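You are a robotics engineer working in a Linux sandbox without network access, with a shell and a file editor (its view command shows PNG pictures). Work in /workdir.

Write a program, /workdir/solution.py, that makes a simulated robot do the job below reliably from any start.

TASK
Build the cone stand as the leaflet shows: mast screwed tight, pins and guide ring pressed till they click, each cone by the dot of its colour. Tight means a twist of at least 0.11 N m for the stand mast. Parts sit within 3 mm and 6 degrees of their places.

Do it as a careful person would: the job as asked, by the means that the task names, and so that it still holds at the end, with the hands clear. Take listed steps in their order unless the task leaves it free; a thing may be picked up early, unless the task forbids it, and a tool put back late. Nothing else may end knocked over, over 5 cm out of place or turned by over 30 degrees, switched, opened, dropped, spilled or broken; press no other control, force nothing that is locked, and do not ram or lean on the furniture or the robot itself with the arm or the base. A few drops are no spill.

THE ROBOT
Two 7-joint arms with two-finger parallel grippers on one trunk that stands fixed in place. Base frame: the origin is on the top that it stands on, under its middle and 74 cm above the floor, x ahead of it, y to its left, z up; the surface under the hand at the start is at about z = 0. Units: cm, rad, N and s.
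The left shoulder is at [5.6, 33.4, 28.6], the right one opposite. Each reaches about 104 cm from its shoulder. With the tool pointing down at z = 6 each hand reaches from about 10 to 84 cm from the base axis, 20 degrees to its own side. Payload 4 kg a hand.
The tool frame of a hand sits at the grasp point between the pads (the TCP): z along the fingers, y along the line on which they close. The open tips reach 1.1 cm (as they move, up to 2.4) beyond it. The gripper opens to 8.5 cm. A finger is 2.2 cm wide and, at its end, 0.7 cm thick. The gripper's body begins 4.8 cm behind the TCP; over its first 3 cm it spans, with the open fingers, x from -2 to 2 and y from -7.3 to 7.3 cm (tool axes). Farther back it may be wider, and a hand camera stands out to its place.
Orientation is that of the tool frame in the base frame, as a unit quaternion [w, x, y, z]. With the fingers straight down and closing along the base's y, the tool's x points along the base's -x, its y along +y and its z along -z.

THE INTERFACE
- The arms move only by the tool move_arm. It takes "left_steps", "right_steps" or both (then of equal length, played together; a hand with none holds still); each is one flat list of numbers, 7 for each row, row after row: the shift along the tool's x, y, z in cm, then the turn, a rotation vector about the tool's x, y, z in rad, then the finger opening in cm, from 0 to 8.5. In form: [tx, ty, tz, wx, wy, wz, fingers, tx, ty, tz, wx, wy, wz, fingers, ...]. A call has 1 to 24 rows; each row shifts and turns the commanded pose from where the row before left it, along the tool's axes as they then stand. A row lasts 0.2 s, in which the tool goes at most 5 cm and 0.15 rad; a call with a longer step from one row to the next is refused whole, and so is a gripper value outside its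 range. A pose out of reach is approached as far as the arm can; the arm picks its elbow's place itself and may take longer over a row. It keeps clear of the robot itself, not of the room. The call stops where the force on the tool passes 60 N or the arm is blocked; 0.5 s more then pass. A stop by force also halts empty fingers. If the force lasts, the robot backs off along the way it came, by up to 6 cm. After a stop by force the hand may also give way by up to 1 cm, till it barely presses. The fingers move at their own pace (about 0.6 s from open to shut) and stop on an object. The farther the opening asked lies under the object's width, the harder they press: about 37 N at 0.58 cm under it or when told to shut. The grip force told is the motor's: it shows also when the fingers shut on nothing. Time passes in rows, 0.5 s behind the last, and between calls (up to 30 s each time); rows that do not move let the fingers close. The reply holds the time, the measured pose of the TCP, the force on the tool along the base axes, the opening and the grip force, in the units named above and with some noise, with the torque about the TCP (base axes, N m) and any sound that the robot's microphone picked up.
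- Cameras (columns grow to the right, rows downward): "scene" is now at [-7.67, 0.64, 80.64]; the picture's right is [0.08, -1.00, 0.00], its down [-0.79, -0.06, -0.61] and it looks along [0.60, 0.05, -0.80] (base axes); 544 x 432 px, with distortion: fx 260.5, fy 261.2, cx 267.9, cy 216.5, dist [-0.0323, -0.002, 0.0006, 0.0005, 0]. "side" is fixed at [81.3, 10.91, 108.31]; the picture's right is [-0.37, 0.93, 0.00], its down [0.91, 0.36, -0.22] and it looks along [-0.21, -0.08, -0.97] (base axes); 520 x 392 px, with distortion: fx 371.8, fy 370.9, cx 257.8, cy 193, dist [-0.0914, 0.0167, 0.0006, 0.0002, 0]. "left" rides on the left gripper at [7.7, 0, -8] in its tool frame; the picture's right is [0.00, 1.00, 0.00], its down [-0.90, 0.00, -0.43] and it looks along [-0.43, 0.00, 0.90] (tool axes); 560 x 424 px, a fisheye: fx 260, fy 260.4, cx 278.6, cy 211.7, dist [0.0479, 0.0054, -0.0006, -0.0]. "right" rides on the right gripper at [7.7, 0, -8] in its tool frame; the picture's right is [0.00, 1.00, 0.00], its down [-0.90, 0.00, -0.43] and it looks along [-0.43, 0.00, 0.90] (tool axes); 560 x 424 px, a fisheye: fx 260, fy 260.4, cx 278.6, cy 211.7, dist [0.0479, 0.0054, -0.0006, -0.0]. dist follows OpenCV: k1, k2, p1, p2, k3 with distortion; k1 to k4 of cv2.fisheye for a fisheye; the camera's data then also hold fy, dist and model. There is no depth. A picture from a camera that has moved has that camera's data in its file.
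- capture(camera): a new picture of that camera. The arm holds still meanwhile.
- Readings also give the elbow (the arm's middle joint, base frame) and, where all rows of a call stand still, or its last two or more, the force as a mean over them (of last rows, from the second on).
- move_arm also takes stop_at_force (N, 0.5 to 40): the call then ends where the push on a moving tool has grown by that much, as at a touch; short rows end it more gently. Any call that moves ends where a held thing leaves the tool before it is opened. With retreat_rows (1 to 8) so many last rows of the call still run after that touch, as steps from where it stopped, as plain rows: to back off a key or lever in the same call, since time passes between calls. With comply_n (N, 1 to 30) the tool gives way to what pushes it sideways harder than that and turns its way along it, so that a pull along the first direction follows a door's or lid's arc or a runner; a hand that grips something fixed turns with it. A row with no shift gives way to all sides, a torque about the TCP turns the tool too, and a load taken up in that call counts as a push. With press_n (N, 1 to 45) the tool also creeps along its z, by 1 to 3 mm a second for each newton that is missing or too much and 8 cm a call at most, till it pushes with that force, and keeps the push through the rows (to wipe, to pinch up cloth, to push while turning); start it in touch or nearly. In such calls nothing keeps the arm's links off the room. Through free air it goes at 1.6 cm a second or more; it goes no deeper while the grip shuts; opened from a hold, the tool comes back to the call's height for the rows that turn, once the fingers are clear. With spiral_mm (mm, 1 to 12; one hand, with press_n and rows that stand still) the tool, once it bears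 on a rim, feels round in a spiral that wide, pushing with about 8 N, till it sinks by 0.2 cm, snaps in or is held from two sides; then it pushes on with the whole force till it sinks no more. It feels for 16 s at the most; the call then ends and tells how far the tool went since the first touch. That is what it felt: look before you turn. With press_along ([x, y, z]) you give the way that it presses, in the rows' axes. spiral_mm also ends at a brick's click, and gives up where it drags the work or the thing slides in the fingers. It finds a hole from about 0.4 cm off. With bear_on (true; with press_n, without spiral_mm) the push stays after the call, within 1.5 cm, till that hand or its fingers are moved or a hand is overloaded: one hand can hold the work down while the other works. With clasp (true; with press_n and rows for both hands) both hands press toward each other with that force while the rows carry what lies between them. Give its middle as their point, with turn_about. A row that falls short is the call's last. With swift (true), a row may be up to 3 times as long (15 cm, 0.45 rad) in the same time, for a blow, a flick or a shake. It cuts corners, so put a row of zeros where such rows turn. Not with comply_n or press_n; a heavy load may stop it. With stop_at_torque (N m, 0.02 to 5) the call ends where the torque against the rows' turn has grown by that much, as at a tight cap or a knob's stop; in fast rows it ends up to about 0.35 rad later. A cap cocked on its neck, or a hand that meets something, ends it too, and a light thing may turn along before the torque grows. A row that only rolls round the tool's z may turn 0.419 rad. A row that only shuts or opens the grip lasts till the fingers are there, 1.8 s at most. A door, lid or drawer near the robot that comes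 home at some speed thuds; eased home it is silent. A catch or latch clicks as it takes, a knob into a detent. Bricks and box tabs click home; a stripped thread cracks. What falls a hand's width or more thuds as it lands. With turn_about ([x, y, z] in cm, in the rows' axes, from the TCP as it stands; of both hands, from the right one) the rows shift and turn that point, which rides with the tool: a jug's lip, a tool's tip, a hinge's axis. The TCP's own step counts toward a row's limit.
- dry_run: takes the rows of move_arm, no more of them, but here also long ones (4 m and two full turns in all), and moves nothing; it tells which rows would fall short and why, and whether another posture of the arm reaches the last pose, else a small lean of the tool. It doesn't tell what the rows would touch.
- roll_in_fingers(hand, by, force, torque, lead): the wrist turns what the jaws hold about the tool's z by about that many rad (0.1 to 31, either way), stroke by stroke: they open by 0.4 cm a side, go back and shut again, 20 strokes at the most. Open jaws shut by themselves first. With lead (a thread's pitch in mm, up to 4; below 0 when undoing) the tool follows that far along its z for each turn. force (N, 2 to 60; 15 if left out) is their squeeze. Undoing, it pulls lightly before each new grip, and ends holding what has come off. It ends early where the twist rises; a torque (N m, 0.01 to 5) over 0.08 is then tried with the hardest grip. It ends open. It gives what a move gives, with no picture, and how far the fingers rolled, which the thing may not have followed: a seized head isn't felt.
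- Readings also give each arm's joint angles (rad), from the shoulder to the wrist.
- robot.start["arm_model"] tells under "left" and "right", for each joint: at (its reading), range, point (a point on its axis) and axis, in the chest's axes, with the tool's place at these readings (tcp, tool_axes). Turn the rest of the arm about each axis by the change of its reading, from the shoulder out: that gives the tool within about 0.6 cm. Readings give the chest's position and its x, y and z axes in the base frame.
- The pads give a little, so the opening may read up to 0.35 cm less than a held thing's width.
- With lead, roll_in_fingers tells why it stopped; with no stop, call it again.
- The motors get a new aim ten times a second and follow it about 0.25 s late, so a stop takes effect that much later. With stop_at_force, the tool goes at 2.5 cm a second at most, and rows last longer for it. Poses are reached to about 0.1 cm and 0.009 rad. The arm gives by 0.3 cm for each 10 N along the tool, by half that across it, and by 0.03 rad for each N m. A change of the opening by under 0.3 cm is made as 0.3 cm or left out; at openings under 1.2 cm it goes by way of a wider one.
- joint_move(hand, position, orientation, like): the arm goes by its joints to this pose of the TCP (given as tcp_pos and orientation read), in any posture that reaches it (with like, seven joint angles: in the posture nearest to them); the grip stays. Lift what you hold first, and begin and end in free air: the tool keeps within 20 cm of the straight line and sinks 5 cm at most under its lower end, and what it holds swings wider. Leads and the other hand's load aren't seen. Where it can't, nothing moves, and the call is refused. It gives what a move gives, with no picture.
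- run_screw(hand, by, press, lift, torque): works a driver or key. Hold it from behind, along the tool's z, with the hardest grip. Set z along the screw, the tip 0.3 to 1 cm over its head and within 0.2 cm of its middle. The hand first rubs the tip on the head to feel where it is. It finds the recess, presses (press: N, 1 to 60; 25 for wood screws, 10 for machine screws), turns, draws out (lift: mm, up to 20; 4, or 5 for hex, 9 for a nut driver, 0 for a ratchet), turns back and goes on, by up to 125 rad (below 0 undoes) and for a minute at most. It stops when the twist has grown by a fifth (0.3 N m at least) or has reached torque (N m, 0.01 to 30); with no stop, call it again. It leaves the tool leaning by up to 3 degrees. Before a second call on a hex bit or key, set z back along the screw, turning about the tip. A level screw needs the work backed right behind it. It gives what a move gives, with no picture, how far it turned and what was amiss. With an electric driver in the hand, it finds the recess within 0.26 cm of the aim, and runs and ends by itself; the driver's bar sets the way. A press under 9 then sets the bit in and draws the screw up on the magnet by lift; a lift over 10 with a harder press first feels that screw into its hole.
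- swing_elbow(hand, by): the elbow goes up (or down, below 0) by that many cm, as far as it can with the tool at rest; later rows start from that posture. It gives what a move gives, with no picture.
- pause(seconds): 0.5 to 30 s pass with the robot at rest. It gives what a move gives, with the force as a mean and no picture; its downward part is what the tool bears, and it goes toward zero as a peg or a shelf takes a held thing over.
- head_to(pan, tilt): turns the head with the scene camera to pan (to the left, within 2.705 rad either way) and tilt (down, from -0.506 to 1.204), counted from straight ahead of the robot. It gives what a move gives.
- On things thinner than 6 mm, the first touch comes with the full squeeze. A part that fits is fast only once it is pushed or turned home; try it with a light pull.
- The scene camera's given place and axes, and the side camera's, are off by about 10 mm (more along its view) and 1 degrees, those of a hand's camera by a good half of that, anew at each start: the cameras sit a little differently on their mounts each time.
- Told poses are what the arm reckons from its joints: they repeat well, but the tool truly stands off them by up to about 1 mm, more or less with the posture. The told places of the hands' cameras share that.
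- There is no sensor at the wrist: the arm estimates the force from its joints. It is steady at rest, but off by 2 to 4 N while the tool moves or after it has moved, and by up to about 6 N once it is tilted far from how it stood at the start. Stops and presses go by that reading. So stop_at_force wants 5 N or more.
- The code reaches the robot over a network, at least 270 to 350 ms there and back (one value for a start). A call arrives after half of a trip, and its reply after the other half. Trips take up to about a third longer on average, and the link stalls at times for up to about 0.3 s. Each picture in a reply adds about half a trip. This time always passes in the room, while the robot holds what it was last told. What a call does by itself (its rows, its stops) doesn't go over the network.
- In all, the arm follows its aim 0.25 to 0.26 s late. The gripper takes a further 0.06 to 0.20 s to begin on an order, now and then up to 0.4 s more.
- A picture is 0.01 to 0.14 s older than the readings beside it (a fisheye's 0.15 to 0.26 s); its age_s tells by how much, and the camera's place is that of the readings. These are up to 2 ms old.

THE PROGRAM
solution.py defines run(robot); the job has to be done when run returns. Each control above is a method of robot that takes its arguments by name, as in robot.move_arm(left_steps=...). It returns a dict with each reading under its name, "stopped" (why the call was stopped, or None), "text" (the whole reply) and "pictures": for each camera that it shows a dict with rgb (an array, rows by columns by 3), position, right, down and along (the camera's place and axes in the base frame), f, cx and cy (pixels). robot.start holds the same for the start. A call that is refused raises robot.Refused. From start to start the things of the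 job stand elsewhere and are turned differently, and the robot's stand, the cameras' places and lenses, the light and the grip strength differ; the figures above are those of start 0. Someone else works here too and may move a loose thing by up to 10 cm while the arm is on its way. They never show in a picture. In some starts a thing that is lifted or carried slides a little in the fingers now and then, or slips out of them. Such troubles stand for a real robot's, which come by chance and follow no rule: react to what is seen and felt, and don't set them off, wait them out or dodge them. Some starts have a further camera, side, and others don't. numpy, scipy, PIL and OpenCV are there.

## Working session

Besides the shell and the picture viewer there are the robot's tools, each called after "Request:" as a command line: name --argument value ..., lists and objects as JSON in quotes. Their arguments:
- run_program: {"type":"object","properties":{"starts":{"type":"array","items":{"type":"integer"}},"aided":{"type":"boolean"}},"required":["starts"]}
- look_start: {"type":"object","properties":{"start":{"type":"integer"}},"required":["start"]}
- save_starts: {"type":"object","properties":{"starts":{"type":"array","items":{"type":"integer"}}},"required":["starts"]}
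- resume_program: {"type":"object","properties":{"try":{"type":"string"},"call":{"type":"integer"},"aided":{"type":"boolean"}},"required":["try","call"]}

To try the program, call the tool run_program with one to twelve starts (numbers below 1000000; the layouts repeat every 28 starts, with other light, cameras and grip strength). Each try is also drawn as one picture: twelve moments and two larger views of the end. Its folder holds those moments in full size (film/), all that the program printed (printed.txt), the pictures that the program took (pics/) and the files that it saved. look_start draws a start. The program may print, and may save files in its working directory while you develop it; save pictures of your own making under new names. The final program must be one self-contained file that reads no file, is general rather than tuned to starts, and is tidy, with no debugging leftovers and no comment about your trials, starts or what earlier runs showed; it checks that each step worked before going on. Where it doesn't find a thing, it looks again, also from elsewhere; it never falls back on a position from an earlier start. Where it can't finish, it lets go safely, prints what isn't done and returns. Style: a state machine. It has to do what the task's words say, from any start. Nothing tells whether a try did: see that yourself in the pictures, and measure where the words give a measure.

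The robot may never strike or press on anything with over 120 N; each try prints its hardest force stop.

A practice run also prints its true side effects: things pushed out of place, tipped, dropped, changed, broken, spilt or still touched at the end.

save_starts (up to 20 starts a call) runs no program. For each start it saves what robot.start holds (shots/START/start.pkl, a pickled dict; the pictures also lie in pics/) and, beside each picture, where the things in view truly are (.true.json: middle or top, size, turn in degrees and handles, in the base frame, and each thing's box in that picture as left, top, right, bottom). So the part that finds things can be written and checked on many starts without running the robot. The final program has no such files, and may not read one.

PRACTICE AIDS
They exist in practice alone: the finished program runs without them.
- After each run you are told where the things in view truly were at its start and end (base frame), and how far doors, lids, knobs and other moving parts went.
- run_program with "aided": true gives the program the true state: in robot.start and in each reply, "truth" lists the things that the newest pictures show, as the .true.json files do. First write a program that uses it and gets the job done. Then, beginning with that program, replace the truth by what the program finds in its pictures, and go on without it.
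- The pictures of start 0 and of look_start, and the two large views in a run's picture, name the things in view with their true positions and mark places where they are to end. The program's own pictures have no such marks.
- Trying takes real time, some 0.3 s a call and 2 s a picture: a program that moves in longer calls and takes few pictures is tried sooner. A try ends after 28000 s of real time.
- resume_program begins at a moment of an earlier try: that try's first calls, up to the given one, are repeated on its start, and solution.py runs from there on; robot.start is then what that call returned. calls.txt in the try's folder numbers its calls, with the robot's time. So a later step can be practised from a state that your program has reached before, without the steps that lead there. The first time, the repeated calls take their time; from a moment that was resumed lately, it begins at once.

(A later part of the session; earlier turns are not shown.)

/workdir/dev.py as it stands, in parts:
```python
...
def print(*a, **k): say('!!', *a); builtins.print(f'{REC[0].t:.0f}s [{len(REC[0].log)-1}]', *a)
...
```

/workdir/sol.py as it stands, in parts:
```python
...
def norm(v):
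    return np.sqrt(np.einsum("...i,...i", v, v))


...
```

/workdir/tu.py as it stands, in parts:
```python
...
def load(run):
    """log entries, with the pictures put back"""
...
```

```bash
cd /workdir && cat > t77.py <<'E'
import numpy as np
# true end state as told by run 031: base (x,y,yaw), cones red,yellow,green,blue, holders, pins in view, mast, ring (x,y,yaw)
D={160:((57.4,2.8,-178),[(62.3,8.0),(52.3,7.8),(52.7,-2.3),(62.6,-2.0)],[(62.6,-2.1),(52.4,7.7),(62.3,7.9),(52.7,-2.3)],[(62.3,8.0),(52.6,-2.3),(52.3,7.7),(62.6,-2.0)],(57.4,2.8,92)),
161:((52.0,-7.6,87),[(56.7,-12.9),(57.3,-2.9),(47.1,-2.2),(46.7,-12.5)],[(47.2,-2.3),(57.3,-2.9),(46.7,-12.4),(56.7,-12.9)],[(46.7,-12.3),(57.2,-2.9),(47.2,-2.3)],(52.0,-7.6,-3)),
162:((55.4,-8.3,-100),[(51.3,-2.5),(49.6,-12.3),(59.3,-14.0),(61.1,-4.3)],[(51.4,-2.5),(61.2,-4.3),(59.4,-14.1),(49.6,-12.3)],[(51.4,-2.4),(49.6,-12.3),(61.2,-4.2),(59.5,-14.1)],(55.4,-8.3,-100)),
163:((47.3,-6.2,134),[(54.3,-6.3),(47.3,1.0),(40.2,-6.3),(47.2,-13.2)],[(40.2,-6.2),(47.4,0.9),(47.2,-13.2),(54.3,-6.4)],[(47.2,-13.3),(54.3,-6.3),(47.4,0.8),(40.2,-6.1)],(47.3,-6.2,45)),
164:((47.2,13.1,89),[(52.1,8.1),(52.2,17.9),(42.4,18.1),(42.1,8.1)],[(42.3,18.1),(42.2,8.1),(52.2,8.1),(52.2,18.0)],[(52.3,18.0),(42.2,8.1),(42.3,18.1),(52.2,8.0)],(47.2,13.1,179)),
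165:((48.0,14.2,88),[(52.8,9.1),(53.1,19.1),(43.3,19.3),(42.8,9.5)],[(43.2,19.4),(42.8,9.4),(52.8,9.1),(53.1,19.0)],[(53.2,19.0),(43.2,19.4),(42.8,9.4),(52.8,9.0)],(48.0,14.2,-3)),
166:((55.1,1.9,-87),[(49.9,6.5),(50.3,-3.3),(60.2,-2.9),(59.8,7.2)],[(60.3,-2.9),(49.9,6.6),(59.8,7.2),(50.3,-3.4)],[(49.8,6.6),(50.3,-3.4),(59.8,7.1)],(55.1,1.9,-87)),
167:((48.5,-7.8,90),[(53.3,-12.8),(53.4,-2.7),(43.5,-2.8),(43.5,-12.7)],[(43.5,-2.8),(43.5,-12.7),(53.4,-2.8),(53.4,-12.7)],[(43.5,-2.8),(43.5,-12.8),(53.5,-12.8),(53.5,-2.8)],(48.5,-7.8,180)),
7001:((50.5,2.4,83),[(54.8,-3.2),(56.0,6.8),(46.1,7.9),(44.9,-2.0)],[(56.0,6.8),(54.8,-3.1),(44.9,-2.0),(46.1,7.9)],[(44.9,-1.9),(46.1,8.0),(54.9,-3.1),(56.0,6.8)],(50.5,2.4,174)),
7003:((59.5,-5.6,-88),[(54.4,-0.7),(54.7,-10.7),(64.6,-10.4),(64.3,-0.4)],[(54.7,-10.8),(64.4,-0.4),(54.4,-0.7),(64.6,-10.5)],[(54.7,-10.7),(64.4,-0.5),(54.4,-0.7),(64.7,-10.4)],(59.5,-5.6,-89)),
7008:((48.8,-2.1,32),[(47.3,-8.9),(55.8,-3.7),(50.5,4.6),(42.0,-0.5)],[(42.0,-0.5),(47.3,-9.0),(50.5,4.7),(55.7,-3.7)],[(41.9,-0.5),(47.3,-9.0),(50.4,4.8),(55.7,-3.7)],(48.8,-2.1,-148)),
7016:((59.7,3.4,-162),[(62.9,9.7),(53.4,6.6),(56.6,-2.9),(66.0,0.0)],[(56.5,-2.9),(66.0,0.1),(53.3,6.6),(62.9,9.7)],[(53.4,6.6),(56.5,-2.9),(66.0,0.2),(62.9,9.7)],(59.7,3.4,18))}
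for s,(b,c,h,p,r) in D.items():
    a=np.radians(b[2]); R=np.array([[np.cos(a),-np.sin(a)],[np.sin(a),np.cos(a)]]); L=lambda q:(np.array(q)-b[:2])@R
    off=lambda q:np.linalg.norm(abs(L(q))-5,axis=1).max()*10
    print(s,'worst mm: cone %.1f holder %.1f pin %.1f'%(off(c),off(h),off(p)),'ring deg',(r[2]-b[2]+45)%90-45,'corners r,y,g,b',np.sign(L(c)).astype(int).tolist())
E
python t77.py; python - <<'E'
import cv2,glob,os,numpy as np
ims=[]
for s in (160,161,162,163,164,165,166,167,7001,7003,7008,7016):
    fs=sorted([f for f in glob.glob(f'/workdir/runs/031_start{s}/pics/*.png') if 'left' in f or 'right' in f],key=lambda f:int(os.path.basename(f).split('_')[0]))
    im=cv2.imread(fs[-1]); hsv=cv2.cvtColor(im,cv2.COLOR_BGR2HSV); m=(hsv[...,1]>130)&(hsv[...,2]>90)&(hsv[...,0]>20)&(hsv[...,0]<85)
    y,x=np.nonzero(m); c=(float(np.median(x)),float(np.median(y))) if len(x) else (280.,212.)
    im=cv2.resize(cv2.getRectSubPix(im,(250,250),c),(375,375),interpolation=cv2.INTER_CUBIC); cv2.putText(im,str(s),(5,22),0,0.8,(0,255,255),2); ims.append(im)
cv2.imwrite('/workdir/v.png',np.vstack([np.hstack(ims[i:i+4]) for i in (0,4,8)]))
E
```

```text
160 worst mm: cone 1.9 holder 1.9 pin 1.1 ring deg 0 corners r,y,g,b [[-1, -1], [1, -1], [1, 1], [-1, 1]]
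161 worst mm: cone 2.2 holder 0.8 pin 0.8 ring deg 0 corners r,y,g,b [[-1, -1], [1, -1], [1, 1], [-1, 1]]
162 worst mm: cone 1.8 holder 0.6 pin 1.2 ring deg 0 corners r,y,g,b [[-1, -1], [1, -1], [1, 1], [-1, 1]]
163 worst mm: cone 2.3 holder 1.3 pin 0.7 ring deg 1 corners r,y,g,b [[-1, -1], [1, -1], [1, 1], [-1, 1]]
164 worst mm: cone 1.4 holder 1.2 pin 1.2 ring deg 0 corners r,y,g,b [[-1, -1], [1, -1], [1, 1], [-1, 1]]
165 worst mm: cone 1.4 holder 0.7 pin 0.4 ring deg -1 corners r,y,g,b [[-1, -1], [1, -1], [1, 1], [-1, 1]]
166 worst mm: cone 1.7 holder 0.9 pin 0.8 ring deg 0 corners r,y,g,b [[-1, -1], [1, -1], [1, 1], [-1, 1]]
167 worst mm: cone 2.0 holder 1.4 pin 0.0 ring deg 0 corners r,y,g,b [[-1, -1], [1, -1], [1, 1], [-1, 1]]
7001 worst mm: cone 0.9 holder 0.9 pin 0.9 ring deg 1 corners r,y,g,b [[-1, -1], [1, -1], [1, 1], [-1, 1]]
7003 worst mm: cone 1.1 holder 1.1 pin 1.1 ring deg -1 corners r,y,g,b [[-1, -1], [1, -1], [1, 1], [-1, 1]]
7008 worst mm: cone 2.2 holder 1.4 pin 0.9 ring deg 0 corners r,y,g,b [[-1, -1], [1, -1], [1, 1], [-1, 1]]
7016 worst mm: cone 1.9 holder 1.0 pin 0.1 ring deg 0 corners r,y,g,b [[-1, -1], [1, -1], [1, 1], [-1, 1]]
```

View /workdir/v.png

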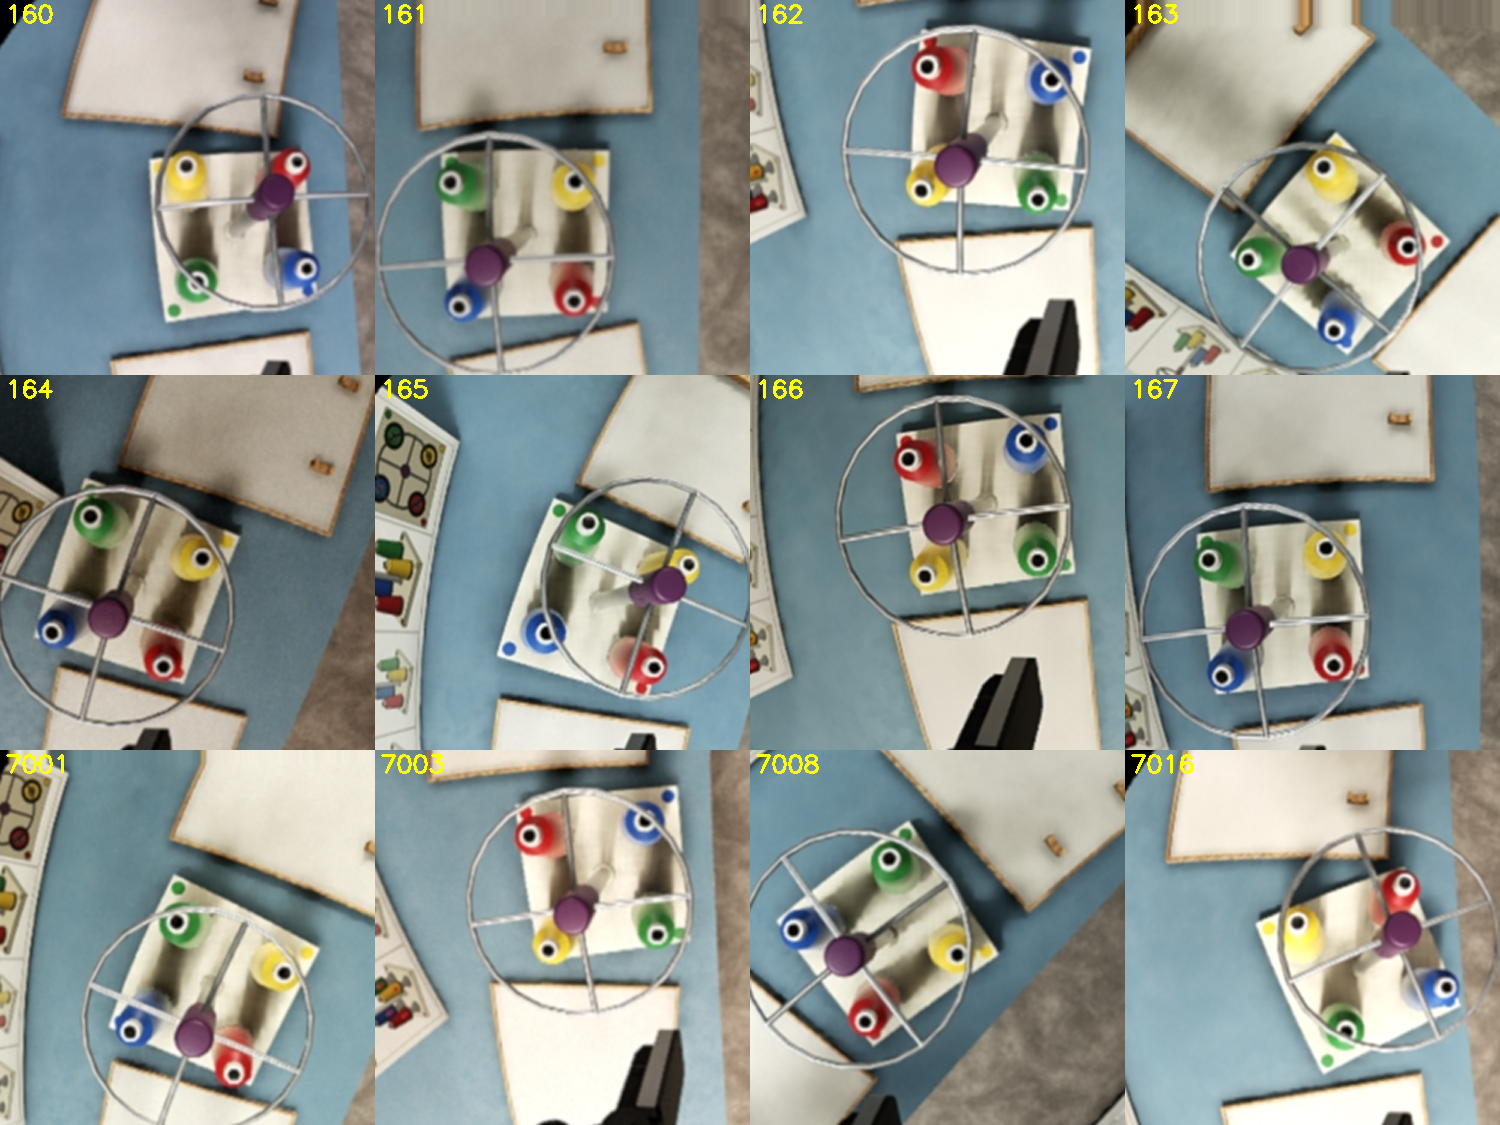

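```bash
cd /workdir && export OMP_NUM_THREADS=1; for s in 160 161 162 163 164 165 166 167 7001 7003 7008 7016; do echo -n "$s rolls: "; grep -c roll_in runs/031_start$s/calls.txt; done; python - <<'E'
import pickle,glob,re
for run in sorted(glob.glob('runs/029_*')+glob.glob('runs/030_*')):
    log=pickle.load(open(run+'/log.pkl','rb'))
    rolls=[e[2] for e in log if e[0]=='roll_in_fingers']
    snaps=sum('snap' in str(e[2].get('heard')) for e in log if isinstance(e[2],dict))
    print(run[5:],'snaps',snaps,'last roll',rolls[-1]['fingers rolled'],'|',rolls[-1]['stopped'])
print(rolls[-1]['text'][:900])
E
```

```text
160 rolls: 5
161 rolls: 5
162 rolls: 5
163 rolls: 5
164 rolls: 5
165 rolls: 5
166 rolls: 5
167 rolls: 5
7001 rolls: 5
7003 rolls: 5
7008 rolls: 5
7016 rolls: 5
029_start140 snaps 5 last roll 0.035 | the twist at the wrist rose to the torque asked for
029_start141 snaps 5 last roll 0.035 | the twist at the wrist rose to the torque asked for
029_start142 snaps 5 last roll 0.035 | the twist at the wrist rose to the torque asked for
029_start143 snaps 5 last roll 0.035 | the twist at the wrist rose to the torque asked for
029_start144 snaps 5 last roll 0.035 | the twist at the wrist rose to the torque asked for
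029_start145 snaps 5 last roll 0.035 | the twist at the wrist rose to the torque asked for
029_start146 snaps 5 last roll 0.035 | the twist at the wrist rose to the torque asked for
029_start147 snaps 5 last roll 0.035 | the twist at the wrist rose to the torque asked for
029_start148 snaps 5 last roll 0.035 | the twist at the wrist rose to the torque asked for
029_start149 snaps 5 last roll 0.035 | the twist at the wrist rose to the torque asked for
030_start150 snaps 5 last roll 0.035 | the twist at the wrist rose to the torque asked for
030_start151 snaps 5 last roll 0.035 | the twist at the wrist rose to the torque asked for
030_start152 snaps 5 last roll 0.035 | the twist at the wrist rose to the torque asked for
030_start153 snaps 5 last roll 0.035 | the twist at the wrist rose to the torque asked for
030_start154 snaps 4 last roll 0.035 | the twist at the wrist rose to the torque asked for
030_start155 snaps 5 last roll 0.035 | the twist at the wrist rose to the torque asked for
030_start156 snaps 5 last roll 0.035 | the twist at the wrist rose to the torque asked for
030_start157 snaps 5 last roll 0.017 | the twist at the wrist rose to the torque asked for
030_start158 snaps 5 last roll 0.035 | the twist at the wrist rose to the torque asked for
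030_start159 snaps 5 last roll 0.035 | the twist at the wrist rose to the torque asked for
time_s: 451.5
left_tcp_pos: [51.71, 10.99, 4.06]
left_orientation: [0.275, 0.961, -0.006, 0.001]
left_contact_force: [0.3, 0.6, 14.3]
left_mean force: [0.38, 0.62, 14.28]
left_still pressing with: 14
left_torque: [-0.05, 0.04, -0.06]
left_opening: 0.0
left_grasp_force: 39.2
left_joint angles: [-0.363, 0.998, -0.791, 1.792, 0.197, 0.457, -0.276]
left_elbow: [38.59, 46.09, 51.8]
right_tcp_pos: [51.68, 2.44, 21.08]
right_orientation: [-0.001, 1.0, -0.009, 0.001]
right_contact_force: [0.0, 0.2, -2.0]
right_mean force: [-0.04, 0.52, -2.0]
right_torque: [0.06, 0.04, 0.1]
right_opening: 3.2
right_grasp_force: 0.0
right_joint angles: [0.646, 0.712, -0.021, 1.129, 0.014, 1.299, -0.682]
right_elbow: [28.29, -16.89, 60.38]
chest position: [-0.0, -0.01, 28.58]
chest axes: [[1.0, 0.0, 0.0002], [0.0, 1.0, 0.0], [-0.0002, 0.0, 1.0]]
head pan, tilt: [0.0, 1.049]
fingers rolled: 0.035
strokes: 2
stopped:
```

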